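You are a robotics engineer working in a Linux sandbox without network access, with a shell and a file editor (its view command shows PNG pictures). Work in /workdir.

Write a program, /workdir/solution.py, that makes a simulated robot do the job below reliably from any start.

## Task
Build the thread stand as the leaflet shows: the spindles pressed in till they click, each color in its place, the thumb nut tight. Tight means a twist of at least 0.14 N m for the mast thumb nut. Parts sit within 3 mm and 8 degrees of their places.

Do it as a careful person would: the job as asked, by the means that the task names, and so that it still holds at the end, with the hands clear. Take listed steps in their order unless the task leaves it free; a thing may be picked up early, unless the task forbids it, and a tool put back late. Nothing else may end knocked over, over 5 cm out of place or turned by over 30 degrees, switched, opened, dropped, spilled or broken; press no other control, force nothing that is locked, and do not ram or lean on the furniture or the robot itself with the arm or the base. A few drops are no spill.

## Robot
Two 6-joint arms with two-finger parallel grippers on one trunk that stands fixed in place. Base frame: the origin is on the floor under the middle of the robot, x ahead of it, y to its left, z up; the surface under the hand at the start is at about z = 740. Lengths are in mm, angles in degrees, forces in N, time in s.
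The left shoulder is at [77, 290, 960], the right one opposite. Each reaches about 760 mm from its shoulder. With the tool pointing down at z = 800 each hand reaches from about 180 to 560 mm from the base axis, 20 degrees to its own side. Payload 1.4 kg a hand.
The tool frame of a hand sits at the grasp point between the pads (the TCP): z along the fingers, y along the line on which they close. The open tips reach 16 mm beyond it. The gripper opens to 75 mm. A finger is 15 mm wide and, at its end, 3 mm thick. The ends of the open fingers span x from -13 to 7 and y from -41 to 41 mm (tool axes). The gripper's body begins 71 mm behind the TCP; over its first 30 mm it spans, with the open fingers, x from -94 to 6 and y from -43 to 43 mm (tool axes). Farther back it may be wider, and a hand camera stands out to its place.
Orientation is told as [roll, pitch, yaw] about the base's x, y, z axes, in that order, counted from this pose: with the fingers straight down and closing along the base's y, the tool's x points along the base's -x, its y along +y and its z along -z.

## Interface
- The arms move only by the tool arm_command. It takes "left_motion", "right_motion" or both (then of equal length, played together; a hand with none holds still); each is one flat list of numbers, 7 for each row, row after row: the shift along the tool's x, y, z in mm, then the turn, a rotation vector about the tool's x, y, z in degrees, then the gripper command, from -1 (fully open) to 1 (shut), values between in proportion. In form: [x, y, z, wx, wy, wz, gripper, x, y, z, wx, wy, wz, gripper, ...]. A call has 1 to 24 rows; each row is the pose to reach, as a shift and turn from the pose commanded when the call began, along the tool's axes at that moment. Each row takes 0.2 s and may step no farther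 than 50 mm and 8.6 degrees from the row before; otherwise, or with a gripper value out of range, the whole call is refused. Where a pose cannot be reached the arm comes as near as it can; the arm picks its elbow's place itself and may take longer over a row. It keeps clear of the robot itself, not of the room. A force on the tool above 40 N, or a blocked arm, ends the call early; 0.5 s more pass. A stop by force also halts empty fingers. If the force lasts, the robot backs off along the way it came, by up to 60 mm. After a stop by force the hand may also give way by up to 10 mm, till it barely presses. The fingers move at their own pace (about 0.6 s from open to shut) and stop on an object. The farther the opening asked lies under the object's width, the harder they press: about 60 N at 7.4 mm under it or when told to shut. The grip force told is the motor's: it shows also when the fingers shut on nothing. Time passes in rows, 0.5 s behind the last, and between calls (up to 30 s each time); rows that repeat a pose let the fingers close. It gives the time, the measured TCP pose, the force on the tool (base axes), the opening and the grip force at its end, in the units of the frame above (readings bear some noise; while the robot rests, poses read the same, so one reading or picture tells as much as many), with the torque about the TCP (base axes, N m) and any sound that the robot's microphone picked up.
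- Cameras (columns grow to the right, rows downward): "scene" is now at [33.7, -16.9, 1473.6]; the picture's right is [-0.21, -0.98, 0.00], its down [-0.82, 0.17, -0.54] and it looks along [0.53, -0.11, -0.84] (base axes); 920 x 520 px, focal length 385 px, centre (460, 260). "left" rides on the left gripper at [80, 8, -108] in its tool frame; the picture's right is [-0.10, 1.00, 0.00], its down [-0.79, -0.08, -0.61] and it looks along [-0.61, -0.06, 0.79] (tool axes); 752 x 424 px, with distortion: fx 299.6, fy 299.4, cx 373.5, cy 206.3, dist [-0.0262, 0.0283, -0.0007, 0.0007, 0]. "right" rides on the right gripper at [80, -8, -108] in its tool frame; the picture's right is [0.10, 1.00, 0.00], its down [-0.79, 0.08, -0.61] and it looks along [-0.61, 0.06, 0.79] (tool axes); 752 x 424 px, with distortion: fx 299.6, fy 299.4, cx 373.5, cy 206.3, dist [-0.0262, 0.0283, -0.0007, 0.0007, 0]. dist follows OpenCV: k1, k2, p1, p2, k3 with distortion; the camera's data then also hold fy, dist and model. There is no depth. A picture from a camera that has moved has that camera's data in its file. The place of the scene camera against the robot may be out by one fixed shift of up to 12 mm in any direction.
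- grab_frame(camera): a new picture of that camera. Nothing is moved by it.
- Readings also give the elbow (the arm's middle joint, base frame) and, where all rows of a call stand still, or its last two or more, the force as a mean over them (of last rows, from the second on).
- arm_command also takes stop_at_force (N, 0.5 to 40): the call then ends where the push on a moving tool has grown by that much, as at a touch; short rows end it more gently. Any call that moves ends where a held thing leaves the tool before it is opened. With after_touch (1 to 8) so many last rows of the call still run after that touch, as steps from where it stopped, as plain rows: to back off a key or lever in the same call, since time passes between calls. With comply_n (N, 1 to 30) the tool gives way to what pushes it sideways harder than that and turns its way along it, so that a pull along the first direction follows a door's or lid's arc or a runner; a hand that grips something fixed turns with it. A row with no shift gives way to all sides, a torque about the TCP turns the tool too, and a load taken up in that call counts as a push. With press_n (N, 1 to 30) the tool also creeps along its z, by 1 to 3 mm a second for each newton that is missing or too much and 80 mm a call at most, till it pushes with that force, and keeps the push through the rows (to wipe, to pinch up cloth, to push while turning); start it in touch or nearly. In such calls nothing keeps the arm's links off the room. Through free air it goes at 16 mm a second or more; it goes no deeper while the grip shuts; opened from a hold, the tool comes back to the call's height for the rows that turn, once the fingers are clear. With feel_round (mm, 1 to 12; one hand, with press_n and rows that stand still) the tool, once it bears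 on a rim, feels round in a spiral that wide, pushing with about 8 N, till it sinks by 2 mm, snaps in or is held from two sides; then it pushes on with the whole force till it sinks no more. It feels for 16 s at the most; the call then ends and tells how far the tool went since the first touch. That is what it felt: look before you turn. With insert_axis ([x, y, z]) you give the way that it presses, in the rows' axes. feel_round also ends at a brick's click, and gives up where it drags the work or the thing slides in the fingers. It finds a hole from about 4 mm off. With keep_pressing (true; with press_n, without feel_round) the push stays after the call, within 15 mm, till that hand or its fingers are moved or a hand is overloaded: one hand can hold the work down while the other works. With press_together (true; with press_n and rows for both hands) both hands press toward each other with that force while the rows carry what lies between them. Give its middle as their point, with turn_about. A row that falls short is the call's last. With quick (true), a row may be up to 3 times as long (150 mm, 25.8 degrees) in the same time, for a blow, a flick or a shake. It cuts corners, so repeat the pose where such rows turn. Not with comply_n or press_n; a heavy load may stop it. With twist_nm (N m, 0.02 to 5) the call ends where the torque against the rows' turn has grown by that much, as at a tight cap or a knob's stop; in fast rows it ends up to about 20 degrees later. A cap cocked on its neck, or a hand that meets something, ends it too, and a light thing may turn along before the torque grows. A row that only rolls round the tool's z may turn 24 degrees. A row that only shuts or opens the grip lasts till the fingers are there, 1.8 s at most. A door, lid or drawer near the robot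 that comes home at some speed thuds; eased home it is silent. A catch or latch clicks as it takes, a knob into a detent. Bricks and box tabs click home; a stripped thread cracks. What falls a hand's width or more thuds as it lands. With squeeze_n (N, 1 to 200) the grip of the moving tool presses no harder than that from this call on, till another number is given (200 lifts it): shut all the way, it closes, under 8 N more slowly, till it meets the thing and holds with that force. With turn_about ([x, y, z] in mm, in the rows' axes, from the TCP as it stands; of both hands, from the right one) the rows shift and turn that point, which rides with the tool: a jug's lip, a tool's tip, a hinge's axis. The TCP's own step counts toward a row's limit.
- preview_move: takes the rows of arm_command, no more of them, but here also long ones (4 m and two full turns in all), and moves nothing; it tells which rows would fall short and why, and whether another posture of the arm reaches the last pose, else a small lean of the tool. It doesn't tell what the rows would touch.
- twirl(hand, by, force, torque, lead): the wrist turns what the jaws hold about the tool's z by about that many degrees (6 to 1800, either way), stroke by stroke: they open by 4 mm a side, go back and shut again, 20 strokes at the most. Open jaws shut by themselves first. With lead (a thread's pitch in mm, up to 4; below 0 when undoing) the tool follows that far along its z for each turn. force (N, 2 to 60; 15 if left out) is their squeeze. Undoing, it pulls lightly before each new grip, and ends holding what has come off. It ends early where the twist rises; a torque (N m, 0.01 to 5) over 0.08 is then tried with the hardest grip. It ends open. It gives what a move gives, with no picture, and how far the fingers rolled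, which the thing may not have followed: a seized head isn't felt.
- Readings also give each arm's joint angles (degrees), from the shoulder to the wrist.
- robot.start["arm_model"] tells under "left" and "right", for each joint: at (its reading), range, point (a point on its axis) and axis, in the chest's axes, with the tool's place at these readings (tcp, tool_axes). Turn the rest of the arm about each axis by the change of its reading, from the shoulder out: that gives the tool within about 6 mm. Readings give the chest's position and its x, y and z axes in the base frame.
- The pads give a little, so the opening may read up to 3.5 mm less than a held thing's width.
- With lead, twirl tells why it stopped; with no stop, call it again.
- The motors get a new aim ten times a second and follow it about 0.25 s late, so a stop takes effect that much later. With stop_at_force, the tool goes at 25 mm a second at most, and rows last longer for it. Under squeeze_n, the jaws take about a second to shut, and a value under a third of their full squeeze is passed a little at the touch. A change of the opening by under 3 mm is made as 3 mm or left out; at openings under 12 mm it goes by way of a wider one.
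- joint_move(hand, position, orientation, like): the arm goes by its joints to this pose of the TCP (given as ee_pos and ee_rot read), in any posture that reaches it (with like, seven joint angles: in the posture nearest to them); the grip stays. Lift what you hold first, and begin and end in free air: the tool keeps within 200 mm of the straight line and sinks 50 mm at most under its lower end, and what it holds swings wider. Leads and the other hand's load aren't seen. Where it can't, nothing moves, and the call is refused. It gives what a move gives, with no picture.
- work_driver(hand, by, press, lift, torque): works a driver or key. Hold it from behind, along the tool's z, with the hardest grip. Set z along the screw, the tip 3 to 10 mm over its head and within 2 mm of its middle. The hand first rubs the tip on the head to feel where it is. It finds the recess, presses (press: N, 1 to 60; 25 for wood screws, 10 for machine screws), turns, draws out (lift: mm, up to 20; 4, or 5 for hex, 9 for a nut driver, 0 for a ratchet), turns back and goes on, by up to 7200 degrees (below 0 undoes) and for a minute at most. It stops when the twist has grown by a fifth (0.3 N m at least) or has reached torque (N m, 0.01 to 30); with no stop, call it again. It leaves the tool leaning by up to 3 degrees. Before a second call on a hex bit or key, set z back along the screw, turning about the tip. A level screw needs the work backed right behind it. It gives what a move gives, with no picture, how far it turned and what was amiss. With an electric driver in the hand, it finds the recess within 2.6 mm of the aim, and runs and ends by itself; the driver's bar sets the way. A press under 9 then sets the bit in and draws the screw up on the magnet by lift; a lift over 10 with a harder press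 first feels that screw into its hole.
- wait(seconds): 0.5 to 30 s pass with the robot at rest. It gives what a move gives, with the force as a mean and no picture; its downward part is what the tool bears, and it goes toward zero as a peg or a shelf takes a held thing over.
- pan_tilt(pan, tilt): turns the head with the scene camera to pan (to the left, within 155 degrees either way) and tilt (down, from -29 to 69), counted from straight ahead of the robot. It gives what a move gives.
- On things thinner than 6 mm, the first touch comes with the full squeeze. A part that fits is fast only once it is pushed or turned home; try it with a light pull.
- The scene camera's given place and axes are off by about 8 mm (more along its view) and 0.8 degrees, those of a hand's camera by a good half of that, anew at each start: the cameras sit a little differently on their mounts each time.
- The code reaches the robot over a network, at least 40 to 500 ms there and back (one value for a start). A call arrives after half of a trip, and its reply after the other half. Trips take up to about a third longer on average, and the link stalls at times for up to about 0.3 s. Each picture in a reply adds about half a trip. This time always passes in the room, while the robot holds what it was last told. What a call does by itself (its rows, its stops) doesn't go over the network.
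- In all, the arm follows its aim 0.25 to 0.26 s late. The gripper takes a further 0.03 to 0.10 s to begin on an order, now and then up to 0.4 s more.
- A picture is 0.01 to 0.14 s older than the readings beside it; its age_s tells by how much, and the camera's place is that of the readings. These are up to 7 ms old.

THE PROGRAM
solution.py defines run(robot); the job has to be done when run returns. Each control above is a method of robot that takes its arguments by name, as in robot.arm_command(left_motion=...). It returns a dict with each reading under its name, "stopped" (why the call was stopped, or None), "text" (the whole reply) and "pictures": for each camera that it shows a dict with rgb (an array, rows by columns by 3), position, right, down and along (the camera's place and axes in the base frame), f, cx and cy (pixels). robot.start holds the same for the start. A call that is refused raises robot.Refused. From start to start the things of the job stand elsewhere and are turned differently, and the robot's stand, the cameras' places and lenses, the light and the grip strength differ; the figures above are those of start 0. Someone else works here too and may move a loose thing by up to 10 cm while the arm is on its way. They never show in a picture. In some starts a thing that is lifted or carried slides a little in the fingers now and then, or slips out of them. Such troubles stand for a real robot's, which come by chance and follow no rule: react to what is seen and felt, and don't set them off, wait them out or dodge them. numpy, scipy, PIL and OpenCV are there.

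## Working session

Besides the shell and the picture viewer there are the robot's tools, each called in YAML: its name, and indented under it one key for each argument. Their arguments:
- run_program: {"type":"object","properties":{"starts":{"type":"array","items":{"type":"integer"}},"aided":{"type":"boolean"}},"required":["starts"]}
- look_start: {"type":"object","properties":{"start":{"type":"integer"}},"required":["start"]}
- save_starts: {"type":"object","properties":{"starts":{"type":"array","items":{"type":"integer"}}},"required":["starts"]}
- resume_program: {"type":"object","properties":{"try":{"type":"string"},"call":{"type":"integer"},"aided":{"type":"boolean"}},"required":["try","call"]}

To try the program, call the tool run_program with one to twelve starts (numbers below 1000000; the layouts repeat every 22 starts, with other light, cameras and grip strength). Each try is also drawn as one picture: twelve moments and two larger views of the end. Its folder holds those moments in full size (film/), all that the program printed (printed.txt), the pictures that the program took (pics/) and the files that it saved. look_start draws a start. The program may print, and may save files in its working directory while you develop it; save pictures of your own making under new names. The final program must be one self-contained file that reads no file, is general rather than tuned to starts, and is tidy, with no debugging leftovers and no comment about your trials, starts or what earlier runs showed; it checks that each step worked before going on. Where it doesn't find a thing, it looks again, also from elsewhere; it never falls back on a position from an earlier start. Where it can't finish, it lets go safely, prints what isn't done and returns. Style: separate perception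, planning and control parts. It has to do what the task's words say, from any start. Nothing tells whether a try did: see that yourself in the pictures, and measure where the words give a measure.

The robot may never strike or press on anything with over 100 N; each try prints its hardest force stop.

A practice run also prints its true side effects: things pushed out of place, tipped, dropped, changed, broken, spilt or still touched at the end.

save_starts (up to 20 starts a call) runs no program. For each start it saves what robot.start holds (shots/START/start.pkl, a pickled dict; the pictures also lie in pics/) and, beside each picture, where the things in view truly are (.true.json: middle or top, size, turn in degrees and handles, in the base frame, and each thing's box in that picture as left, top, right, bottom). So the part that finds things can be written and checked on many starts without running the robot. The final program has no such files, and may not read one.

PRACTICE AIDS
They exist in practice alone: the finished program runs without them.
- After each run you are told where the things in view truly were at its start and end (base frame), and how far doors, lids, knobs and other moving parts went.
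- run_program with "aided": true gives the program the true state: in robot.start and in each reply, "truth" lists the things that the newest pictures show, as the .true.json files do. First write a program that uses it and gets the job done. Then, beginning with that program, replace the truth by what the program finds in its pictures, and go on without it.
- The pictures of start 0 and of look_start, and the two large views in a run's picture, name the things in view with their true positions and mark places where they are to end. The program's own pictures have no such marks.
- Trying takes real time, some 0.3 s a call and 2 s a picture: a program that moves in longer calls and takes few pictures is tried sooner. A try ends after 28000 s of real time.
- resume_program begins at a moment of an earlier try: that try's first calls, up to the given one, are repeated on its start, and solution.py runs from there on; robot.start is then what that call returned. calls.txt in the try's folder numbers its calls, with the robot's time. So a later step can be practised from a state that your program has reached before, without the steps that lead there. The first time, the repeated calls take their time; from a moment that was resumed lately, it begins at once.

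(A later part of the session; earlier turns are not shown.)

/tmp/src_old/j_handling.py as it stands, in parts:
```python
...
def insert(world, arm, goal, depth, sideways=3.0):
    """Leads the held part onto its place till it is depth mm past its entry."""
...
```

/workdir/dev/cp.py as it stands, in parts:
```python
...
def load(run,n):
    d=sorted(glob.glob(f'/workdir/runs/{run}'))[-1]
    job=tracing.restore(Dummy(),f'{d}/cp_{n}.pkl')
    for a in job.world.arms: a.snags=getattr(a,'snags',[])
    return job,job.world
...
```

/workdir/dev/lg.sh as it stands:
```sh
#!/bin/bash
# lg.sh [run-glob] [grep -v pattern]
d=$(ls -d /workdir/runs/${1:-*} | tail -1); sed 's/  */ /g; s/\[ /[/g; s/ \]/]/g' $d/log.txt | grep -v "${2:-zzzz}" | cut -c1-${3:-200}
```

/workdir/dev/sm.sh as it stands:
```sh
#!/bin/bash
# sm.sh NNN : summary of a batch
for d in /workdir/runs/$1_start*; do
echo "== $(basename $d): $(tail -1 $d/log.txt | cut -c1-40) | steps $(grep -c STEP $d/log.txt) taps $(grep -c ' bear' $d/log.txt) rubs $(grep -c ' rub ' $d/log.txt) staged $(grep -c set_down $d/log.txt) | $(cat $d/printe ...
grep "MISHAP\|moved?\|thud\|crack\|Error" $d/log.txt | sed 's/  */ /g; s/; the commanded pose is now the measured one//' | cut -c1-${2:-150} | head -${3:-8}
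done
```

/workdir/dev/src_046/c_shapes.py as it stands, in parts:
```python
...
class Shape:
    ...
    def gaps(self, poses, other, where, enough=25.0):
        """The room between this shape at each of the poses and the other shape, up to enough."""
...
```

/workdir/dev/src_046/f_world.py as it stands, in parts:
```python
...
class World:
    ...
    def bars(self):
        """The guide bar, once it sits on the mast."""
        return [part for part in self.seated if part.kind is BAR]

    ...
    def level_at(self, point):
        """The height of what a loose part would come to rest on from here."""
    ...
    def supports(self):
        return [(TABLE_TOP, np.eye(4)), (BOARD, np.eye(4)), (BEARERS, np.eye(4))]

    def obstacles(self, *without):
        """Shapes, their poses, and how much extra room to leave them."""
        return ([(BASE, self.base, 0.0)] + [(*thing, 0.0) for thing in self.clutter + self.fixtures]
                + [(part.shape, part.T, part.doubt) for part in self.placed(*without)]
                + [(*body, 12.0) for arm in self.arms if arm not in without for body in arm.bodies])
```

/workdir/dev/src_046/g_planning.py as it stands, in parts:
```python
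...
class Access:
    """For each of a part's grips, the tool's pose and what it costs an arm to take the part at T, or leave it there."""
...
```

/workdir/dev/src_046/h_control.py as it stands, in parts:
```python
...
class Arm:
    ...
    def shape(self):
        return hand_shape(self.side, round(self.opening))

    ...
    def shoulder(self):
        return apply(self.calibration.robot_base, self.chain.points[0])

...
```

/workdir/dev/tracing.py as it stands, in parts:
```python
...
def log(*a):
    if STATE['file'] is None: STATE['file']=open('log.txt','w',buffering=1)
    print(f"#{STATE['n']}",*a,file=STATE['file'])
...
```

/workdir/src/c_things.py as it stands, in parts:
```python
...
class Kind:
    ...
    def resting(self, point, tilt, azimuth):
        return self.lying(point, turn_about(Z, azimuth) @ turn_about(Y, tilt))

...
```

View /workdir/runs/047_start19/film.png

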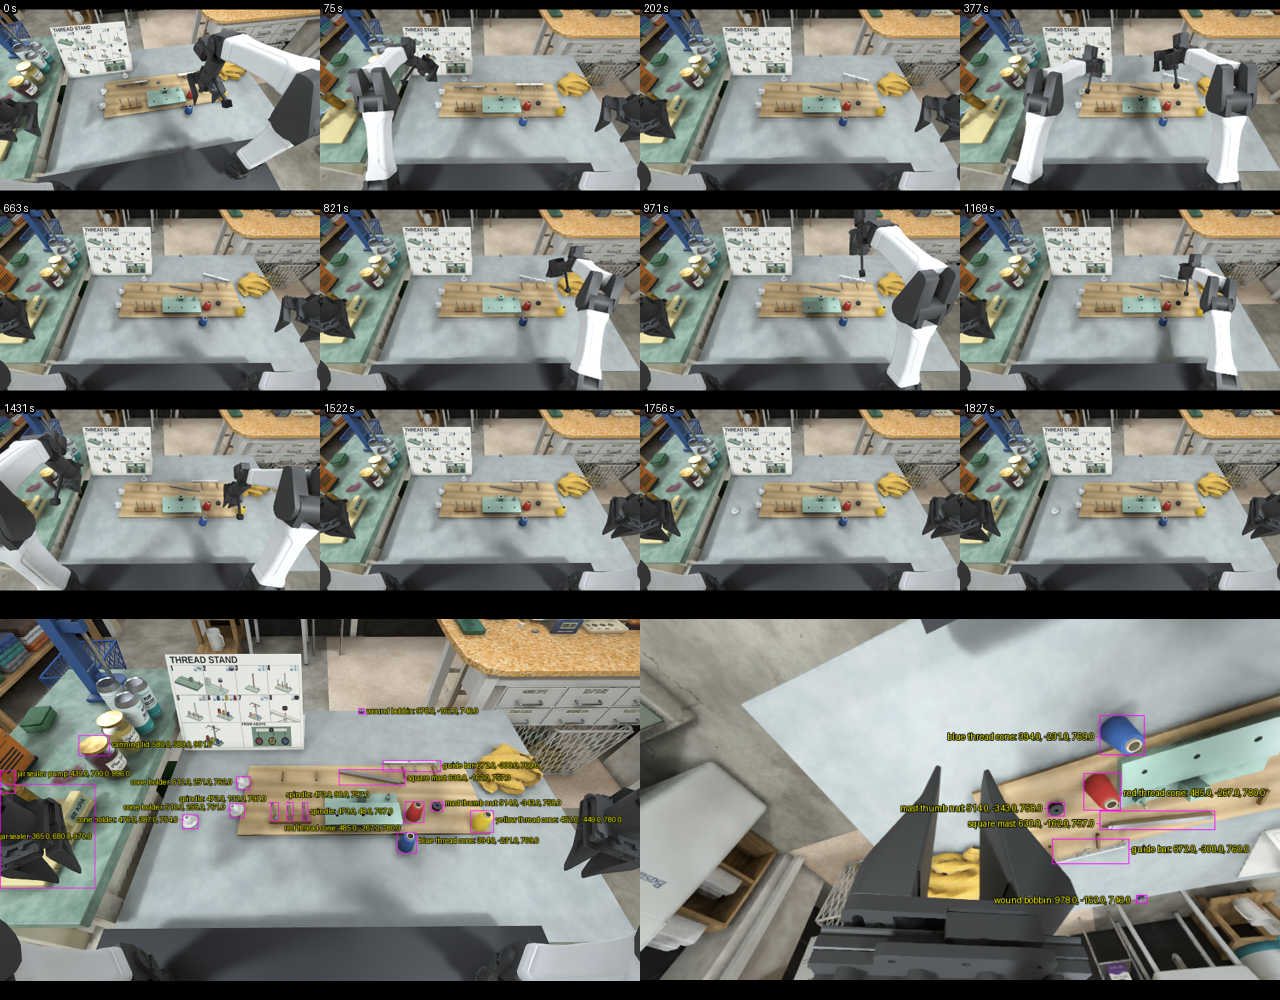

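```bash
cd /workdir && dev/sm.sh 044 170 12 | cut -c1-190
```

```text
== 044_start100:  | steps  taps  rubs  staged  | Trouble: the spindle doesn't sit in its place.
The thread stand is built.
== 044_start101:  | steps  taps  rubs  staged  | Trouble: the blue cone slipped out of the right hand.
Trouble: the blue cone lies badly in the hand.
The thread stand is built.
== 044_start102:  | steps  taps  rubs  staged  | Trouble: the cone holder slipped out of the left hand.
Trouble: the thumb nut slipped out of the right hand.
The thread stand is built.
== 044_start103:  | steps  taps  rubs  staged  | Trouble: the mast doesn't show anywhere.
Trouble: the mast doesn't show anywhere.
Stopped: the mast doesn't show anywhere. Not done: mast, spindles, cone holders, cones, guide bar, thumb nut.
== 044_start104:  | steps  taps  rubs  staged  | The thread stand is built.
== 044_start105:  | steps  taps  rubs  staged  | The thread stand is built.
== 044_start106:  | steps  taps  rubs  staged  | The thread stand is built.
== 044_start107:  | steps  taps  rubs  staged  | The thread stand is built.
== 044_start108:  | steps  taps  rubs  staged  | Trouble: no hand can get at the mast.
Trouble: no hand can get at the mast.
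Stopped: no hand can get at the mast. Not done: mast, spindles, cone holders, cones, guide bar, thumb nut.
== 044_start109:  | steps  taps  rubs  staged  | Trouble: the thumb nut doesn't show anywhere.
Trouble: the thumb nut doesn't show anywhere.
Stopped: the thumb nut doesn't show anywhere. Not done: thumb nut.tail: cannot open '/workdir/runs/044_start100/log.txt' for reading: No such file or directory
grep: /workdir/runs/044_start100/log.txt: No such file or directory
grep: /workdir/runs/044_start100/log.txt: No such file or directory
grep: /workdir/runs/044_start100/log.txt: No such file or directory
grep: /workdir/runs/044_start100/log.txt: No such file or directory
grep: /workdir/runs/044_start100/log.txt: No such file or directory
tail: cannot open '/workdir/runs/044_start101/log.txt' for reading: No such file or directory
grep: /workdir/runs/044_start101/log.txt: No such file or directory
grep: /workdir/runs/044_start101/log.txt: No such file or directory
grep: /workdir/runs/044_start101/log.txt: No such file or directory
grep: /workdir/runs/044_start101/log.txt: No such file or directory
grep: /workdir/runs/044_start101/log.txt: No such file or directory
tail: cannot open '/workdir/runs/044_start102/log.txt' for reading: No such file or directory
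grep: /workdir/runs/044_start102/log.txt: No such file or directory
grep: /workdir/runs/044_start102/log.txt: No such file or directory
grep: /workdir/runs/044_start102/log.txt: No such file or directory
grep: /workdir/runs/044_start102/log.txt: No such file or directory
grep: /workdir/runs/044_start102/log.txt: No such file or directory
tail: cannot open '/workdir/runs/044_start103/log.txt' for reading: No such file or directory
grep: /workdir/runs/044_start103/log.txt: No such file or directory
grep: /workdir/runs/044_start103/log.txt: No such file or directory
grep: /workdir/runs/044_start103/log.txt: No such file or directory
grep: /workdir/runs/044_start103/log.txt: No such file or directory
grep: /workdir/runs/044_start103/log.txt: No such file or directory
tail: cannot open '/workdir/runs/044_start104/log.txt' for reading: No such file or directory
grep: /workdir/runs/044_start104/log.txt: No such file or directory
grep: /workdir/runs/044_start104/log.txt: No such file or directory
grep: /workdir/runs/044_start104/log.txt: No such file or directory
grep: /workdir/runs/044_start104/log.txt: No such file or directory
grep: /workdir/runs/044_start104/log.txt: No such file or directory
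tail: cannot open '/workdir/runs/044_start105/log.txt' for reading: No such file or directory
grep: /workdir/runs/044_start105/log.txt: No such file or directory
grep: /workdir/runs/044_start105/log.txt: No such file or directory
grep: /workdir/runs/044_start105/log.txt: No such file or directory
grep: /workdir/runs/044_start105/log.txt: No such file or directory
grep: /workdir/runs/044_start105/log.txt: No such file or directory
tail: cannot open '/workdir/runs/044_start106/log.txt' for reading: No such file or directory
grep: /workdir/runs/044_start106/log.txt: No such file or directory
grep: /workdir/runs/044_start106/log.txt: No such file or directory
grep: /workdir/runs/044_start106/log.txt: No such file or directory
grep: /workdir/runs/044_start106/log.txt: No such file or directory
grep: /workdir/runs/044_start106/log.txt: No such file or directory
tail: cannot open '/workdir/runs/044_start107/log.txt' for reading: No such file or directory
grep: /workdir/runs/044_start107/log.txt: No such file or directory
grep: /workdir/runs/044_start107/log.txt: No such file or directory
grep: /workdir/runs/044_start107/log.txt: No such file or directory
grep: /workdir/runs/044_start107/log.txt: No such file or directory
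grep: /workdir/runs/044_start107/log.txt: No such file or directory
tail: cannot open '/workdir/runs/044_start108/log.txt' for reading: No such file or directory
grep: /workdir/runs/044_start108/log.txt: No such file or directory
grep: /workdir/runs/044_start108/log.txt: No such file or directory
grep: /workdir/runs/044_start108/log.txt: No such file or directory
grep: /workdir/runs/044_start108/log.txt: No such file or directory
grep: /workdir/runs/044_start108/log.txt: No such file or directory
tail: cannot open '/workdir/runs/044_start109/log.txt' for reading: No such file or directory
grep: /workdir/runs/044_start109/log.txt: No such file or directory
grep: /workdir/runs/044_start109/log.txt: No such file or directory
grep: /workdir/runs/044_start109/log.txt: No such file or directory
grep: /workdir/runs/044_start109/log.txt: No such file or directory
grep: /workdir/runs/044_start109/log.txt: No such file or directory
```

```bash
cd /workdir && dev/lg.sh "047_start19" "anchor\|conclude\|lookout\| look \| base \| fit " 170 | awk -F'[# ]' '$2>70 && $2<300' | awk '!(/recognise/ && prev==$1){if(line)print line} {line=$0;prev=$1} END{print line}' | cut -c1-170
```

```text
#71 INJECT drop mast [68. 60. 191.]
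#73 MISHAP the mast slipped out of the left hand @ check_hold < play < must_play < close < dropping < travel < carry_over < line_up < enter < put_in < install
#77 moved? guide bar
#77 moved? bobbin
#79 recognise guide bar [19] sup [0.25] lvl False lead 0.26 ev 8 - [82. -128. -3.] err[-126.4 126.3 -5.6] tilt 14.2/15
#84 recognise guide bar [20] sup [0.47] lvl False lead 0.07 ev 48 - [83. -32. 8.] err[-125.1 221.9 5.2] tilt 164.9/15
#87 recognise guide bar [20, 21] sup [0.45 0.44] lvl False lead 0.14 ev 95 - [94. -28. 4.] err[-114.8 225.7 1.] tilt 172.5/15
#90 recognise guide bar [20, 21, 22] sup [0.48 0.44 0.45] lvl False lead 0.06 ev 146 - [94. -31. 3.] err[-114.7 223.3 -0.3] tilt 171.8/15
#93 recognise guide bar [20, 21, 22, 23] sup [0.48 0.42 0.45 0.42] lvl False lead 0.09 ev 184 SURE [93. -30. 4.] err[-115.3 224.1 0.6] tilt 171.9/15
#95 recognise bobbin [24] sup [0.28] lvl True lead 0.00 ev 0 - [138. 23. 6.] err[-335.4 65.3 10.9] tilt 0.0/0
#101 recognise bobbin [25] sup [0.31] lvl False lead 1.00 ev 14 - [149. 52. 6.] err[-324.2 93.6 11.] tilt 75.4/0
#104 recognise bobbin [25, 26] sup [0.24 0.21] lvl False lead 0.00 ev 0 - [146. 50. 7.] err[-327.3 91.7 12.3] tilt 79.3/0
#107 recognise bobbin [27] sup [0.26] lvl False lead 0.58 ev 7 - [257. -191. -3.] err[-216.1 -148.7 2.] tilt 60.6/0
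#110 recognise bobbin [28] sup [0.23] lvl False lead 1.00 ev 5 - [194. -314. -8.] err[-279.7 -271.9 -3.1] tilt 59.5/0
#113 recognise bobbin [29] sup [0.28] lvl False lead 0.23 ev 9 - [-86. -86. -3.] err[-559.5 -43.7 2.4] tilt 32.3/0
#115 recognise bobbin [30] sup [0.42] lvl False lead 0.27 ev 26 - [-9. 382. 4.] err[-482.8 424. 9.2] tilt 29.0/0
#118 recognise bobbin [30, 31] sup [0.43 0.09] lvl False lead 1.00 ev 20 - [-8. 382. 3.] err[-481. 424.1 7.9] tilt 29.1/0
#121 recognise bobbin [30, 31, 32] sup [0.39 0.11 0.11] lvl False lead 0.00 ev 0 - [-8. 381. 4.] err[-481.6 422.9 9.1] tilt 33.2/0
#124 recognise bobbin [33] sup [0.47] lvl True lead 0.00 ev 0 - [-114. -100. -5.] err[-587.8 -58.1 -0.2] tilt 0.1/0
#129 recognise bobbin [35] sup [0.22] lvl True lead 0.00 ev 0 - [264. -193. -5.] err[-209.9 -150.5 -0.3] tilt 0.0/0
#132 recognise bobbin [36] sup [0.39] lvl False lead 0.14 ev 26 - [95. 377. 4.] err[-378.9 419.5 9.3] tilt 26.9/0
#135 recognise bobbin [36, 37] sup [0.35 0.16] lvl False lead 0.00 ev 0 - [93. 377. 8.] err[-380.8 419.1 12.8] tilt 32.3/0
#141 recognise bobbin [39] sup [0.3] lvl False lead 0.09 ev 10 - [204. 250. 3.] err[-269.8 292.2 8.] tilt 57.9/0
#143 recognise bobbin [39, 40] sup [0.27 0.1] lvl False lead 0.00 ev 0 - [208. 250. 1.] err[-265.1 291.7 5.7] tilt 53.1/0
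#149 recognise bobbin [42] sup [0.24] lvl False lead 1.00 ev 4 - [252. -190. -2.] err[-221.5 -147.9 3.] tilt 83.8/0
#152 recognise bobbin [43] sup [0.18] lvl True lead 0.00 ev 0 - [192. -316. -5.] err[-281.5 -274.2 -0.4] tilt 0.1/0
#157 recognise bobbin [45] sup [0.25] lvl False lead 0.98 ev 10 - [72. -412. -3.] err[-401.2 -370.2 2.4] tilt 33.5/0
#162 recognise bobbin [47] sup [0.18] lvl True lead 0.00 ev 0 - [207. -338. -5.] err[-266.1 -296.1 -0.3] tilt 0.0/0
#165 recognise bobbin [48] sup [0.47] lvl False lead 1.00 ev 25 - [151. 53. 3.] err[-322.5 94.6 8.1] tilt 55.7/0
#168 recognise bobbin [48, 49] sup [0.38 0.09] lvl False lead 0.00 ev 0 - [146. 52. 6.] err[-327.2 93.8 11.] tilt 57.6/0
#172 recognise bobbin [51] sup [0.2] lvl True lead 0.00 ev 0 - [107. -133. 6.] err[-366.4 -91.2 10.9] tilt 0.0/0
#177 recognise bobbin [53] sup [0.33] lvl True lead 0.00 ev 0 - [104. 372. -5.] err[-369.4 413.8 -0.3] tilt 0.0/0
#181 recognise bobbin [55] sup [0.18] lvl True lead 0.00 ev 0 - [222. -261. -5.] err[-251.1 -219.2 -0.1] tilt 0.0/0
#185 recognise bobbin [57] sup [0.16] lvl True lead 0.00 ev 0 - [220. -260. -5.] err[-253.1 -218. -0.] tilt 0.1/0
#190 recognise bobbin [59] sup [0.32] lvl False lead 0.10 ev 17 - [220. -243. -8.] err[-253.4 -201.4 -3.3] tilt 62.0/0
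#192 recognise bobbin [59, 60] sup [0.29 0.23] lvl False lead 1.00 ev 18 - [219. -243. -8.] err[-254.6 -201. -3.2] tilt 63.7/0
#195 recognise bobbin [61] sup [0.28] lvl False lead 1.00 ev 10 - [82. -426. 3.] err[-391.2 -383.6 8.] tilt 47.0/0
#200 recognise mast [62] sup [0.5] lvl False lead 0.11 ev 76 - [228. -260. -1.] err[102.4 -218.1 -6.6] tilt 93.9/90
#202 recognise mast [62, 63] sup [0.49 0.49] lvl False lead 0.02 ev 135 - [232. -280. -8.] err[106.1 -237.9 -13.8] tilt 90.1/90
#204 recognise mast [62, 63, 64] sup [0.51 0.44 0.62] lvl False lead 0.05 ev 184 - [231. -280. -8.] err[105.5 -238.4 -13.5] tilt 90.0/90
#207 recognise mast [62, 63, 64, 65] sup [0.52 0.44 0.64 0.5] lvl False lead 0.02 ev 248 - [230. -280. -7.] err[104.2 -238.2 -13.3] tilt 89.9/90
#210 recognise mast [62, 63, 64, 65, 66] sup [0.51 0.43 0.64 0.49 0.53] lvl False lead 0.02 ev 317 - [230. -280. -8.] err[104.4 -238.4 -13.5] tilt 90.0/90
#212 recognise mast [67] sup [0.58] lvl False lead 0.14 ev 57 - [198. -280. 13.] err[72.8 -238. 7.1] tilt 86.8/90
#215 recognise mast [67, 68] sup [0.56 0.52] lvl False lead 0.11 ev 134 - [214. -277. 5.] err[88.5 -234.8 -1.2] tilt 86.1/90
#218 recognise mast [67, 68, 69] sup [0.57 0.51 0.52] lvl False lead 0.01 ev 208 - [221. -279. -0.] err[95.1 -236.5 -6.3] tilt 87.8/90
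#221 recognise mast [67, 68, 69, 70] sup [0.42 0.59 0.45 0.6] lvl False lead 0.03 ev 290 - [231. -258. -1.] err[105. -216.1 -6.9] tilt 93.9/90
#224 recognise mast [67, 68, 69, 70, 71] sup [0.42 0.58 0.45 0.59 0.47] lvl False lead 0.04 ev 350 - [230. -258. -0.] err[104.2 -216.3 -6.5] tilt 93.9/90
#227 recognise mast [72] sup [0.08] lvl True lead 0.00 ev 0 - [-70. 111. -5.] err[-195.2 153.4 -10.9] tilt 90.0/90
#230 recognise mast [73] sup [0.12] lvl True lead 0.00 ev 0 - [-74. -253. -5.] err[-199.4 -210.7 -11.] tilt 90.0/90
#237 recognise mast [76] sup [0.25] lvl False lead 0.01 ev 7 - [15. 362. 8.] err[-110.9 403.5 1.6] tilt 76.4/90
#239 recognise mast [77] sup [0.76] lvl False lead 0.03 ev 34 - [116. -58. 15.] err[-9.3 -16.1 8.9] tilt 91.0/90
#241 recognise mast [77, 78] sup [0.48 0.15] lvl False lead 0.23 ev 35 - [124. -26. 18.] err[-1.2 15.9 12.4] tilt 96.5/90
#245 recognise mast [80] sup [0.49] lvl True lead 0.04 ev 69 - [221. -264. 6.] err[95.6 -221.9 0.1] tilt 90.0/90
#248 recognise mast [80, 81] sup [0.48 0.25] lvl True lead 0.15 ev 77 - [216. -263. 6.] err[90.3 -220.5 -0.3] tilt 90.0/90
#251 recognise mast [80, 81, 82] sup [0.45 0.46 0.53] lvl False lead 0.10 ev 174 SURE [222. -278. -2.] err[96. -235.7 -8.4] tilt 87.9/90
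#251 PLAN mast [222. -278. -2.] None
#251 MISHAP no hand can get at the mast @ make_room < fetch < install
#260 recognise mast [83] sup [0.11] lvl True lead 0.00 ev 0 - [-69. 101. -5.] err[-194.8 143. -11.] tilt 90.0/90
#263 recognise mast [84] sup [0.14] lvl True lead 0.00 ev 0 - [-72. -231. -5.] err[-197.9 -189. -11.1] tilt 90.0/90
#267 recognise mast [86] sup [0.24] lvl True lead 0.15 ev 11 - [61. -401. -5.] err[-64.9 -359.3 -11.] tilt 90.0/90
#275 recognise mast [90] sup [0.36] lvl False lead 0.23 ev 31 - [96. -44. 40.] err[-29.7 -2.4 34.3] tilt 111.8/90
#277 recognise mast [90, 91] sup [0.34 0.16] lvl False lead 0.75 ev 21 - [95. -45. 41.] err[-30.1 -3. 34.7] tilt 113.7/90
#279 recognise mast [92] sup [0.31] lvl False lead 0.04 ev 14 - [-36. 353. 0.] err[-161.2 394.6 -5.8] tilt 77.5/90
#285 recognise mast [95] sup [0.49] lvl False lead 0.03 ev 66 - [204. -313. 1.] err[78.4 -271. -5.4] tilt 85.6/90
#287 recognise mast [95, 96] sup [0.53 0.53] lvl False lead 0.10 ev 113 - [221. -280. 0.] err[95.4 -237.6 -5.8] tilt 87.6/90
#290 recognise mast [95, 96, 97] sup [0.55 0.49 0.52] lvl False lead 0.04 ev 168 - [221. -279. -0.] err[95.9 -237.3 -6.3] tilt 88.1/90
#293 recognise mast [95, 96, 97, 98] sup [0.54 0.5 0.51 0.53] lvl False lead 0.06 ev 225 - [221. -280. -1.] err[95.8 -237.5 -6.7] tilt 87.9/90
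#296 recognise mast [95, 96, 97, 98, 99] sup [0.54 0.49 0.52 0.52 0.53] lvl False lead 0.09 ev 282 SURE [221. -280. -1.] err[96. -237.7 -7.1] tilt 88.3/90
#296 PLAN mast [221. -280. -1.] None
#296 DRAG mast [221. -280. -1.] right az-6 tilt50 lean15 [-10. 40. 0.]
```

```bash
cd /workdir && sed -n 95,263p src/i_survey.py
```

```text
def patches(mask, count=12):
    """The rows and columns of the largest connected patches."""
    _, labels, stats, _ = cv2.connectedComponentsWithStats(np.uint8(mask))
    return [np.nonzero(labels == i) for i in 1 + np.argsort(-stats[1:, cv2.CC_STAT_AREA])[:count]]


class Map:
    """A picture laid out flat on a level, as if seen from straight above."""

    STEP = 2.0

    def __init__(self, view, xs, ys, level=0.0):
        self.view = view
        mesh = np.meshgrid(np.arange(*xs, self.STEP), np.arange(*ys, self.STEP), level, indexing="ij")
        self.points = np.stack(mesh, -1)[:, :, 0]
        self.pixels = view.project(self.points).astype(np.float32)
        self.rgb = self.warp(cv2.GaussianBlur(view.rgb, (0, 0), 0.6))

    def warp(self, image):
        return cv2.remap(np.float32(image), self.pixels, None, cv2.INTER_LINEAR)

    def plates(self, has_colour, length, width):
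        """The poses of patches of about this size, with y along their length."""
        for patch in patches(cv2.morphologyEx(np.uint8(has_colour(self.rgb)), cv2.MORPH_OPEN, disc(width / 70))):
            middle, sides, angle = cv2.minAreaRect(np.float32(self.points[patch][:, :2]))
            if 0.65 < max(sides) / length < 1.3 and 0.5 < min(sides) / width < 1.5:
                yield pose(turn_about(Z, (angle + 90 * (sides[0] > sides[1]) + 90) % 180 - 90), (*middle, 0))


class Survey(Map):
    """A map of what stands out from the bare table, board and base and, given an earlier picture, is new since."""

    def __init__(self, view, world, earlier=None):
        super().__init__(view, *ZONE)
        self.world, self.ground = world, np.zeros_like(self.rgb)
        edge, seen = BOARD_PLAN.distance(self.points), self.warp(view.blocked == 0) > 0.99
        base = self.warp(view.silhouette(BASE, world.base, grow=1)) > 0
        for region, core in ((edge <= 0, (edge < -4) & ~base), (edge > 0, (edge > 14) & ~base), (base, base)):
            if (core & seen).sum() > 50:
                self.ground[region] = self._typical(core & seen)[region]
        lighter, recoloured = shade(self.rgb) - shade(self.ground), norm(tint(self.rgb) - tint(self.ground))
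        contrast = np.hypot(np.where(base, 0, lighter) / 0.22, recoloured / 0.16)
        self.novelty = ramp(contrast, 0.3, 1.0)
        self.nearness = np.exp(-(edge.clip(0) / 220) ** 2)
        self.counts = seen & ((edge < -3) | (edge > 9) | (lighter > 0) | (contrast > 4))
        self.least_likeness = 0.4 if earlier else 0.0
        if earlier:
            unlikeness = np.hypot(lighter / 0.22, recoloured / 0.16)
            self.novelty = ramp(unlikeness, 0.3, 1.0) * self.warp(changes(view, earlier))
            self.counts = seen

    def _typical(self, mask):
        """The usual colour round each place, by the places in the mask."""
        is_typical = norm(tint(self.rgb) - tint(np.median(self.rgb[mask], 0))) < 0.15
        weights = np.float32(mask & is_typical)[..., None] + 1e-6
        smooth = cv2.blur(self.rgb * weights, (41, 41)) / cv2.blur(weights, (41, 41))[..., None]
        return np.float32(cv2.medianBlur(np.uint8(np.where(weights > 0.5, self.rgb, smooth).clip(0, 255)), 37))

    def clutter(self):
        """Shapes round the large coloured things that lie beside the board."""
        coloured = (norm(tint(self.rgb)) > 0.55) & (BOARD_PLAN.distance(self.points) > 6)
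        shapes = []
        for patch in patches(cv2.morphologyEx(np.uint8(coloured), cv2.MORPH_OPEN, disc(17))):
            points = self.view.on_level(self.pixels[patch], TABLE + 20)[:, :2]
            rim = cv2.approxPolyDP(cv2.convexHull(np.float32(points)), 3, True)[:, 0]
            rings = ((rim, 0), (rim, 20), (rim + 22 * unit(points.mean(0) - rim), 55))
            shapes.append(Shape().hull([(*point, TABLE + z) for ring, z in rings for point in ring]))
        return shapes

    def spots(self, part, count=8):
        """Rough poses at which the part seems to lie among the things that are known, the likeliest first."""
        known = [(RACK, np.eye(4)), (BEARERS, np.eye(4)), *self.world.occluders(part), *self.world.clutter,
                 *self.world.fixtures]
        covered = self.warp(np.any([self.view.silhouette(*thing, grow=1) for thing in known], 0)) > 0
        weights = np.float32(self.counts & ~covered)
        alike = np.maximum(likeness(part, self.rgb, self.ground), self.least_likeness)
        evidence = np.float32(self.novelty * alike * weights)
        rests, scores = part.kind.usual_rests(), []
        for rest in rests:
            inner = self._footprint(part.shape, rest)
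            outer = cv2.dilate(inner, disc(9)) - cv2.dilate(inner, disc(3))
            inside, outside = (cv2.filter2D(evidence, -1, kernel)
                               / (cv2.filter2D(weights, -1, kernel) + 0.25 * kernel.sum())
                               for kernel in (inner, outer))
            scores.append(inside - outside)
        best, which, spots = np.max(scores, 0) * self.nearness, np.argmax(scores, 0), []
        while len(spots) < count and best.max() > 0.08:
            cell = np.unravel_index(best.argmax(), best.shape)
            rest, level = rests[which[cell]], self.world.level_at(self.points[cell])
            middle = self.view.on_level(self.pixels[cell], level + apply(rest, part.shape.middle)[2])
            sharpness, T = self._outlined(part, shifted(rest, (*middle[:2], level)), known)
            spots.append((best[cell] * sharpness, T))
            best[norm(self.points - self.points[cell]) < part.shape.radius / 2 + 18] = 0
        return best_of(spots, count)

    def _footprint(self, shape, T):
        reach = int(shape.radius / self.STEP) + 10
        kernel = np.zeros((2 * reach + 1,) * 2, np.float32)
        for corners in shape.corners:
            cells = np.int32(np.rint(apply(T, corners)[:, 1::-1] / self.STEP + reach))
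            cv2.fillConvexPoly(kernel, cv2.convexHull(cells), 1)
        return kernel

    def _outlined(self, part, T, known):
        """How well the part's edges match the picture near T, and the pose at which they do so best."""
        freedom = Freedom(apply(T, part.shape.middle), scatter((10, 10, 0), 0))
        reach = (6 + part.shape.radius / 4) * self.view.scale(freedom.pivot)
        score, twists = search(self.view, [Body(part.shape, T, freedom)], {}, freedom, reach, known, 1.5)
        return score, displaced(T, [freedom], twists)


def find_board(view):
    """The poses of the robot and of the head's camera in the world's frame, from a picture of that camera; or None."""
    bodies = [Body(BOARD, np.eye(4)), Body(MAST.shape, MAST_ON_BEARERS), Body(BAR.shape, BAR_ON_BEARERS),
              *(Body(SPINDLE.shape, seat) for seat in RACK_SEATS)]
    for plate in Map(view, (200, 900), (-650, 650), BOARD_HEIGHT).plates(is_wood, np.ptp(BOARD_Y), np.ptp(BOARD_X)):
        seen = view.at(inverse(plate @ at(-np.mean(BOARD_X), 0, BOARD_HEIGHT)) @ view.camera)
        seen.freedoms = [Freedom(np.zeros(3), scatter(10, (0.8, 0.8, 1.5)))]
        fit = anchor(seen, bodies, [])
        trace("note", "board", fit.support())
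        if fit.support() > 0.4:
            camera = displaced(seen.camera, seen.freedoms, fit.twists)
            R = turn_about(Z, bearing((camera @ inverse(view.camera))[:3, 0]))
            return pose(R, (*(place_of(camera) - R @ view.eye)[:2], -BOARD_HEIGHT)), camera
    return None


def find_base(view, world):
    """The base's pose by a picture from a camera whose pose is known, however the base was moved; or None."""
    guesses = [world.base] + [shifted(plate, support_level(place_of(plate)) * Z) @ pose(turn_about(Z, angle))
                              for plate in Map(view, *ZONE, 14.0).plates(is_green, 220, 113) for angle in (0, 180)
                              if norm(place_of(plate - world.base)) < 200]
    fits = []
    for guess in guesses:
        for angle in (0, -5, 5):
            freedom = Freedom(place_of(guess), scatter((12, 12, 0), (0, 0, 5)))
            bodies = [Body(BASE, guess, freedom)]
            bodies += [Body(part.shape, guess @ inverse(world.base) @ part.T, freedom) for part in world.seated]
            others = world.occluders(*world.seated)
            start = search(view, bodies, {freedom: np.r_[np.zeros(5), angle]}, freedom,
                           25 * view.scale(freedom.pivot), others)[1]
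            fit = Fit([view], bodies, start, others, (3, 2, 1, 0.6), 2.0)
            fits.append((fit.support(), fit.support(), fit.pose(bodies[0])))
    support, T = best_of(fits, 1)[0]
    trace("note", "base", support, difference(T, np.eye(4)))
    return T if support > 0.5 else None


def read_leaflet(view):
    """The cones' colours from left to right in the leaflet's top view, and a shape round the leaflet; or None."""
    flat = Map(view, (BOARD_X[1], 600), ZONE[1], TABLE)
    for patch in patches(cv2.morphologyEx(np.uint8(is_green(flat.rgb)), cv2.MORPH_CLOSE, disc(2)), 4):
        (near, right), (far, left) = np.percentile(flat.points[patch][:, :2], (1, 99), axis=0)
        if not (90 < left - right < 220 and far - near > 40):
            continue
        along, across = (flat.points[..., 0] - near) / (far - near), (left - flat.points[..., 1]) / (left - right)
        thirds = [tint(flat.rgb[(np.abs(along - 0.27) < 0.23) & (np.abs(across - middle) < 0.11)])
                  for middle in (0.17, 0.5, 0.83)]
        scores = [(sum(np.percentile(third @ unit(TINTS[colour]), 85) for third, colour in zip(thirds, order)), order)
                  for order in permutations(COLOURS)]
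        (runner_up, _), (best, order) = sorted(scores)[-2:]
        trace("note", "leaflet", order, best, runner_up, near, left)
        if best > runner_up + 0.25:
            sheet = [(near + x, y, TABLE + z) for x, z in ((-29, 0), (60, 300), (140, 0))
                     for y in (right - 50, left + 270)]
            return order, Shape().hull(sheet)
    return None
```

```bash
cd /workdir && cat dev/cov2.py; cat dev/push_test.py; ls dev; ls runs/046_start*/cp* runs/041_start*/cp* 2>/dev/null | head -50
```

```text
import sys,time
sys.path[:0]=['/workdir/dev','/workdir/src']
from mastcov import *
kind=eval(sys.argv[1]);rng=np.random.default_rng(2);res=[]
for run in ('041_start80','041_start81','041_start83','041_start86','041_start87','041_start94'):
    world,part,goal,rise=setup(run,kind);n=0
    while n<int(sys.argv[2]):
        az=rng.uniform(0,360)
        if kind is BAR:
            mid=np.array([30,-140,0])+rng.normal(size=3)*(90,90,0);flip=180*rng.integers(2);solids=world.supports()+[(s,T) for s,T,_ in world.obstacles(part,*world.arms)]
            mid[2]=support_level(mid);part.T=BAR.resting(mid,flip,az);part.level=True
            if min(part.shape.gaps(part.T[None],s,T,3.)[0] for s,T in solids)<-.5: continue
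        else:
            mid=(np.array([-30,60])+rng.normal(size=2)*(70,110)) if kind is SPINDLE else np.array([60,90])+rng.normal(size=2)*(70,90);b=settle_rod(world,part,mid,az);flip=b and b[2]
            if b is None or b[0]>35: continue
            part.T=b[1];part.level=b[2]==0
        n+=1;part.doubt=2;t=time.time();out=[];m=part.middle.round()
        for k in range(4):
            tr=plan_transfer(world,part,goal,rise)
            if tr is None: out.append('NONE');break
            out.append('%s%.0f(c%d)'%(tr.arm.name[0],tr.cost,tr.grip.cant))
            if tr.final: out.append('ok');break
            tilt=min(kind.rests,key=lambda r:abs(r-angle_between(axis_of(tr.goal),Z)));mid=apply(tr.goal,part.shape.middle);mid[2]=support_level(mid)
            part.T=kind.resting(mid,kind.rests[tilt],bearing(tr.goal[:3,1])-90);out.append('t%d%s'%(tilt,mid[:2].round()))
        print(run[4:],m,'az %.0f'%az,flip,*out,'%.0fs'%(time.time()-t),flush=True)
"random lying spindles round the stand: can they be gripped or pushed?"
import sys,time;sys.path.insert(0,'/workdir/dev')
from cp import *
run,n=(('037_start1',57),('037_start7',68))[int(sys.argv[1])]
job,w=load(run,n);rng=np.random.default_rng(int(sys.argv[1]))
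P=lambda k:[p for p in w.parts if p.kind is k]
w.seat(P(MAST)[0],Place(MAST_SEAT));w.seat(P(BOBBIN)[0],Place(BOBBIN_SEAT));w.seat(P(SPINDLE)[2],Place(SPINDLE_SEATS[0]));w.seat(P(SPINDLE)[1],Place(SPINDLE_SEATS[1]))
p=P(SPINDLE)[0];k=0
while k<int(sys.argv[2]):
    pt=np.array([rng.uniform(-70,130),rng.uniform(-110,200),0]);pt[2]=w.level_at(pt);az=rng.uniform(0,360);p.T=SPINDLE.resting(pt,93,az);p.doubt=2.
    if min(p.shape.gaps(p.T[None],s,T,5.)[0] for s,T,*_ in w.supports()+w.obstacles(p,*w.arms))<-.5: continue
    k+=1;out=f'{p.middle.round()} az {az:.0f}:'
    for i in range(3):
        t=time.time();tr=plan_transfer(w,p,w.pose_of(Place(SPINDLE_SEATS[2])),31);t1=time.time()-t
        if tr: out+=f' grip {tr.arm.name[0]} {tr.cost:.0f} cant {tr.grip.cant:.0f} {tracing.desc(p.T@tr.tool_on_part)} ({t1:.0f}s)';break
        t=time.time();s=plan_push(w,p);t2=time.time()-t
        if not s: out+=f' NONE ({t2:.0f}s)';break
        out+=f' push {s.arm.name[0]} {s.way[:2].round()} {tracing.desc(s.tool)} ({t2:.0f}s)';pt=p.middle+s.way-10*unit(s.way);pt[2]=w.level_at(pt);p.T=SPINDLE.resting(pt,93,az)
        while min(p.shape.gaps(p.T[None],s,T,5.)[0] for s,T,*_ in w.supports()+[(BASE,w.base)])<-.5: p.T=shifted(p.T,2*Z)
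    print(out,flush=True)
__pycache__
aided.py
ba0.py
build.py
built_038.py
built_044.py
cal.py
cal0.pkl
cal1.pkl
cal2.py
cal3.py
cal4.py
cal5.py
cal6.py
cov2.py
cp.py
ctl.py
dbg.py
dims.py
dims2.py
ed.py
fake.py
fingers.py
fr.py
inject.py
kin.py
lab.py
lg.sh
lint.py
mastcov.py
mastwhy.py
mont.py
mv.py
offline.py
ov.py
push_test.py
rec_test.py
routes.py
rs.sh
sl.sh
slender.pkl
slender_set.py
slender_show.py
slender_test.py
sm.sh
solution_dev.py
src_044
src_046
st.py
sv.py
t.py
tracing.py
vis.py
wrap.py
runs/041_start80/cp_221.pkl
runs/041_start80/cp_285.pkl
runs/041_start80/cp_337.pkl
runs/041_start80/cp_375.pkl
runs/041_start80/cp_423.pkl
runs/041_start80/cp_462.pkl
runs/041_start80/cp_508.pkl
runs/041_start80/cp_55.pkl
runs/041_start80/cp_554.pkl
runs/041_start80/cp_591.pkl
runs/041_start80/cp_631.pkl
runs/041_start80/cp_668.pkl
runs/041_start80/cp_720.pkl
runs/041_start80/cp_758.pkl
runs/041_start80/cp_825.pkl
runs/041_start80/cp_99.pkl
runs/041_start81/cp_148.pkl
runs/041_start81/cp_193.pkl
runs/041_start81/cp_237.pkl
runs/041_start81/cp_283.pkl
runs/041_start81/cp_322.pkl
runs/041_start81/cp_373.pkl
runs/041_start81/cp_417.pkl
runs/041_start81/cp_459.pkl
runs/041_start81/cp_502.pkl
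runs/041_start81/cp_52.pkl
runs/041_start81/cp_545.pkl
runs/041_start81/cp_599.pkl
runs/041_start81/cp_638.pkl
runs/041_start81/cp_741.pkl
runs/041_start81/cp_92.pkl
runs/041_start83/cp_140.pkl
runs/041_start83/cp_181.pkl
runs/041_start83/cp_221.pkl
runs/041_start83/cp_267.pkl
runs/041_start83/cp_309.pkl
runs/041_start83/cp_345.pkl
runs/041_start83/cp_386.pkl
runs/041_start83/cp_422.pkl
runs/041_start83/cp_454.pkl
runs/041_start83/cp_48.pkl
runs/041_start83/cp_489.pkl
runs/041_start83/cp_532.pkl
runs/041_start83/cp_573.pkl
runs/041_start83/cp_667.pkl
runs/041_start83/cp_90.pkl
runs/041_start86/cp_141.pkl
runs/041_start86/cp_178.pkl
runs/041_start86/cp_214.pkl
runs/041_start86/cp_262.pkl
```

```bash
cd /workdir && cat src/a_geometry.py src/c_shapes.py | grep -v "^$" | grep "def \|\"\"\"\|class " | cut -c1-130; cat src/b_kinematics.py | sed -n 1,61p
```

```text
def turn(vector):
def turn_about(axis, angle):
def turn_of(R):
def pose(R=np.eye(3), p=(0, 0, 0)):
def at(*p):
def axes_of(T):
def place_of(T):
def axis_of(T):
def inverse(T):
def apply(T, points):
    """One pose applied to any array of points, or many poses to one point or one list of points."""
def shifted(T, by):
def pivoted(T, R, pivot):
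def nudged(T, twist):
    """T shifted by twist[:3] and turned about its own origin by twist[3:], in the outer axes."""
def moved(T, twist, pivot):
    """T turned about the pivot by twist[3:] and shifted by twist[:3]."""
def difference(T, start):
    """The twist that nudges start into T."""
def twist_about(pivot, T, start):
    """The twist about the pivot that moves start into T."""
def norm(v):
def unit(v):
def heading(angle):
def bearing(v):
def wrapped(angle):
def angle_between(a, b):
def swing(a, b):
    """The shortest rotation that takes direction a to direction b."""
def grid(*ranges):
    """All combinations of the values, as one flat array for each range."""
def steps(reach, step):
    """Values a step apart that cover -reach to reach, 0 among them."""
def eased(length):
    """Shares of a way that start and end gently and never step by more than 1 / length."""
def tool_pose(p, azimuth=0.0, tilt=0.0, roll=0.0):
    """The tool at p, its fingers tilted from straight down toward azimuth, then rolled about them."""
class Shape:
    """A rigid thing: the edges that show in pictures and the convex solids that fill it."""
    def __init__(self):
    def hull(self, points):
    def block(self, xs, ys, zs, frame=np.eye(4)):
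    def rod(self, a, b, radius):
    def outline(self, points, closed=True):
    def rectangle(self, xs, ys, z):
    def box(self, xs, ys, zs, foot=True):
    def rim(self, radius, z, centre=(0, 0)):
    def frustum(self, low, high, centre=(0, 0), rims=(True, True)):
        """A round solid about z between two (radius, z) sections."""
    def edges(self, eye, spacing):
        """Points on the edges and on the outline as seen from eye, and their directions."""
    def hides(self, eye, points, margin=-0.5):
        """Which of the points lie behind a solid, grown by margin, as seen from eye."""
    def samples(self):
        """The solids' corners, and points between them on the surface."""
    def bounds(self):
    def middle(self):
    def radius(self):
    def distance(self, points):
        """About how far the points lie outside, never too much."""
    def gaps(self, poses, other, where, enough=25.0):
        """The room between this shape at each of the poses and the other shape, up to enough."""
import numpy as np
from a_geometry import *

# ======================================================================== kinematics


class Chain:
    """The joints of one arm in the robot's base frame. side is 1 for the left arm, -1 for the right."""

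    LIMITS = np.array([(-148, 173), (-88, 118), (2, 175), (-88, 88), (2, 178), (-118, 118)], float)
    HOME = np.array([0, 0, 90, 90, 90, 0], float)
    UPPER_ARM, FOREARM, WRIST = 264.0, np.hypot(245, 60), 74.0
    STRAIGHT = np.degrees(np.arctan2(60, 245))
    WRIST_IN_TOOL = np.array([-44, 0, -166.3])

    def __init__(self, side):
        self.side = side
        self.points = np.array([(60, 0, 920), (80, 0, 960), (80, 0, 1224), (325, 0, 1284),
                                (325, 0, 1210), (325, 0, 1210)]) + 300 * side * Y
        self.axes = np.array([-side * Z, Y, Y, Y, side * X, side * Z])
        self.tool = pose(DOWN, (281, 300 * side, 1043.7))

    def forward(self, q):
        """The tool's pose, and a point on each joint's axis with that axis."""
        T = pose(p=np.zeros((*q.shape[:-1], 3)))
        points, axes = [], []
        for j, (point, axis) in enumerate(zip(self.points, self.axes)):
            points.append(apply(T, point))
            axes.append(axes_of(T) @ axis)
            R = turn_about(axis, q[..., j] - self.HOME[j])
            T = T @ pose(R, point - R @ point)
        return T @ self.tool, np.stack(points, -2), np.stack(axes, -2)

    def solve(self, T):
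        """The joint angles for these tool poses; out of reach, the elbow's angle falls below its range."""
        wrist = apply(T, self.WRIST_IN_TOOL) - self.points[1] + 20 * X
        azimuth = bearing(wrist)
        M = turn_about(Z, -azimuth) @ axes_of(T) @ DOWN
        lean = np.degrees(np.arcsin(np.clip(-M[..., 1, 2], -1, 1)))
        pitch = np.arctan2(M[..., 0, 2], M[..., 2, 2])
        roll = np.degrees(np.arctan2(M[..., 1, 0], M[..., 1, 1]))
        out = norm(wrist[..., :2]) - 20 + self.WRIST * np.sin(pitch)
        up = wrist[..., 2] + self.WRIST * np.cos(pitch)
        a, b, span = self.UPPER_ARM, self.FOREARM, np.hypot(out, up)
        bend = np.arccos(np.clip((span ** 2 - a * a - b * b) / (2 * a * b), -1, 1))
        shoulder = 90 - np.degrees(np.arctan2(up, out) + np.arctan2(b * np.sin(bend), a + b * np.cos(bend)))
        elbow = np.degrees(bend) + self.STRAIGHT
        hand = wrapped(np.degrees(pitch) + 180 - shoulder - elbow)
        elbow = np.where(span > a + b, a + b - span, elbow)
        return np.stack([-self.side * azimuth, shoulder, elbow, hand, 90 + self.side * lean, self.side * roll], -1)

    def nearest(self, T):
        """The postures within the joints' limits that come nearest to these tool poses."""
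        q = self.solve(T).clip(*self.LIMITS.T)
        q[..., 2] = np.maximum(q[..., 2], self.STRAIGHT + 0.5)
        return q

    def slack(self, q):
        """How many degrees the postures keep from the joints' limits and from a straight elbow."""
        room = np.minimum(q - self.LIMITS[:, 0], self.LIMITS[:, 1] - q).min(-1)
        return np.minimum(room, (q[..., 2] - self.STRAIGHT) / 3)
```

```bash
cd /workdir && for r in runs/041_start*; do echo $r $(grep "STEP guide bar" $r/log.txt | cut -d' ' -f1); done
cat > dev/nutmap.py <<'E'
import sys,time,re;sys.path.insert(0,'/workdir/dev')
from cp import *
def at_step(run,step):
    n=[int(l.split()[0][1:]) for l in open(f'/workdir/runs/{run}/log.txt') if 'STEP '+step in l][-1]
    return load(run,n)
def can(w,p): return min((Access(a,w,p,p.T,True).costs+[g.cost for g in p.kind.grips]).min() for a in w.arms)
if __name__=='__main__':
  for run in sys.argv[2:]:
    job,w=at_step(run,'guide bar');nut,=(p for p in w.parts if p.kind is NUT);bar=w.bars[0];allp=list(w.parts)
    print(run,'shoulders',[a.shoulder[:2].round() for a in w.arms])
    for x in range(300,-200,-25):
        row=''
        for y in range(400,-401,-25):
            pt=np.array([x,y,0.]);pt[2]=w.level_at(pt);nut.T=NUT.resting(pt,int(sys.argv[1]),0);nut.doubt=2;w.parts=list(allp)
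            if min(nut.shape.gaps(nut.T[None],s,T,5.)[0] for s,T,*_ in w.supports()+w.obstacles(nut,*w.arms))<-.5: row+='#';continue
            c=can(w,nut)
            if np.isfinite(c): row+='o' if c<10 else 's';continue
            w.parts=[p for p in allp if p is not bar]
            if np.isfinite(can(w,nut)): row+='b';continue
            w.parts=[p for p in w.parts if p.kind is not CONE]
            if np.isfinite(can(w,nut)): row+='c';continue
            row+='.'
        print('%4d'%x,row,flush=True)
E
export OMP_NUM_THREADS=1 OPENBLAS_NUM_THREADS=1; (time python3 dev/nutmap.py 180 041_start80 041_start81 > /tmp/a.txt) 2>&1 | grep real & python3 dev/nutmap.py 0 041_start83 041_start86 > /tmp/b.txt; wait; paste /tmp/a.txt /tmp/b.txt
```

```text
runs/041_start80 #720
runs/041_start81 #599
runs/041_start83 #532
runs/041_start86 #557
runs/041_start87 #681
runs/041_start88 #601
runs/041_start89 #649
runs/041_start94 #617
Still running in the background as job /tmp/bash_jobs.1000/94cb98bb987a (pid 10526).
```

```bash
sleep 120; paste /tmp/a.txt /tmp/b.txt
```

```text
041_start80 shoulders [array([-438.,  425.]), array([-437., -175.])]	041_start83 shoulders [array([-429.,  220.]), array([-432., -380.])]
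 300 ##############...................	 300 #########........................
 275 ##############...................	 275 #########........................
 250 ##############...................	 250 #########ooo..............oooooo.
 225 .................................	 225 ooooooooooooobbb......oooooooooo.
 200 .................................	 200 ooooooooooobbb......bboooooooooo#
 175 ..o...................#...#...o.#	 175 ooooooooooooooobbbbooo#ooo#oooo.#
 150 ..s...#...##..........#...#....##	 150 oooooo#ooo##ooobbbbooo#ooo#oooo##
 125 ..s...#...##..........#...#....##	 125 oooooo#ooo##ooobbbbooo#ooo#oooo##
 100 ..s..................oboooo...s.#	 100 oooooooooooooobbbbboooooooooooo##
  75 ooooo..............bboooooooooo..	  75 oooooooooooobb....bbbooooooooooo#
  50 oooooooo.......##.b#sbooooooooooo	  50 ooooooooooooooo###o#ooooooooooooo
  25 oooooooooo..#########booooooooooo	  25 oooooooooooo#########oooooooooooo
   0 oooooooooob#s#..#..#ooooooooooooo	   0 oooooooooooos#..#.c#ooooooooooooo
 -25 ooooo################oooooooooooo	 -25 ooooo######o#########oooooooooooo
 -50 ooooo#########s##s##ooooooooooooo	 -50 ooooo######o#########oooooooooooo
 -75 ooooooooooooooooooooooooooooooooo	 -75 ooooooooooooooooooooooooooooooooo
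-100 ooooooooooooooooosssboooooooooooo	-100 ooooooooooooooooooooooooooooooooo
-125 ooooooooooooooooooooooooooooooooo	-125 ooooooooooooooooooooooooooooooooo
-150 ooooooooooooooooooooooooooooooooo	-150 ooooooooooooooooooooooooooooooooo
-175 ooooooooooooooooooooooooooooooooo	-175 ooooooooooooooooooooooooooooooooo
041_start81 shoulders [array([-436.,  429.]), array([-438., -171.])]	041_start86 shoulders [array([-395.,  371.]), array([-391., -229.])]
 300 ############.....................	 300 #########..........bbooooooooooo.
 275 ############.....................	 275 #########.......bbboooooooooooooo
 250 ############.....................	 250 #########oooo..bbbboooooooooooooo
 225 .................................	 225 oooooooooooooobbbbooooooooooooooo
 200 .................................	 200 ooooooooooobbb....bbbooooooooooo.
 175 ..o...................#...#...o.#	 175 ooooooooooooooobbboooo#ooo#ooooo#
 150 ..s...#...##..........#...#.....#	 150 oooooo#ooo##ooobbboooo#ooo#oooo##
 125 ..s...#...##..........#...#...s.#	 125 oooooo#ooo##ooobbboooo#ooo#oooo##
 100 o.o..................oboooos..s..	 100 ooooooooooooooobbboooooooooooooo#
  75 ooooooo.............boooooooooos.	  75 oooooooooooobbb...bbooooooooooooo
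  50 ooooooooo...b..###b#bbooooooooooo	  50 ooooooooooo#ooo###o#ooooooooooooo
  25 ooooooooooo.#########booooooooooo	  25 ooooooooooo##########oooooooooooo
   0 oooooooooobos#..#..#soooooooooooo	   0 ooooooooooo###cc#..#ooooooooooooo
 -25 ooooo######b#########oooooooooooo	 -25 ooooo################oooooooooooo
 -50 ooooo######o##s##s###oooooooooooo	 -50 ooooo#########o######oooooooooooo
 -75 ooooooooooooooooooooooooooooooooo	 -75 ooooooooooooooooooooooooooooooooo
-100 ooooooooooooooooossscbooooooooooo	-100 ooooooooooooooooooooooooooooooooo
-125 ooooooooooooooooooooooooooooooooo	-125 ooooooooooooooooooooooooooooooooo
-150 ooooooooooooooooooooooooooooooooo	-150 ooooooooooooooooooooooooooooooooo
-175 ooooooooooooooooooooooooooooooooo	-175 ooooooooooooooooooooooooooooooooo
```

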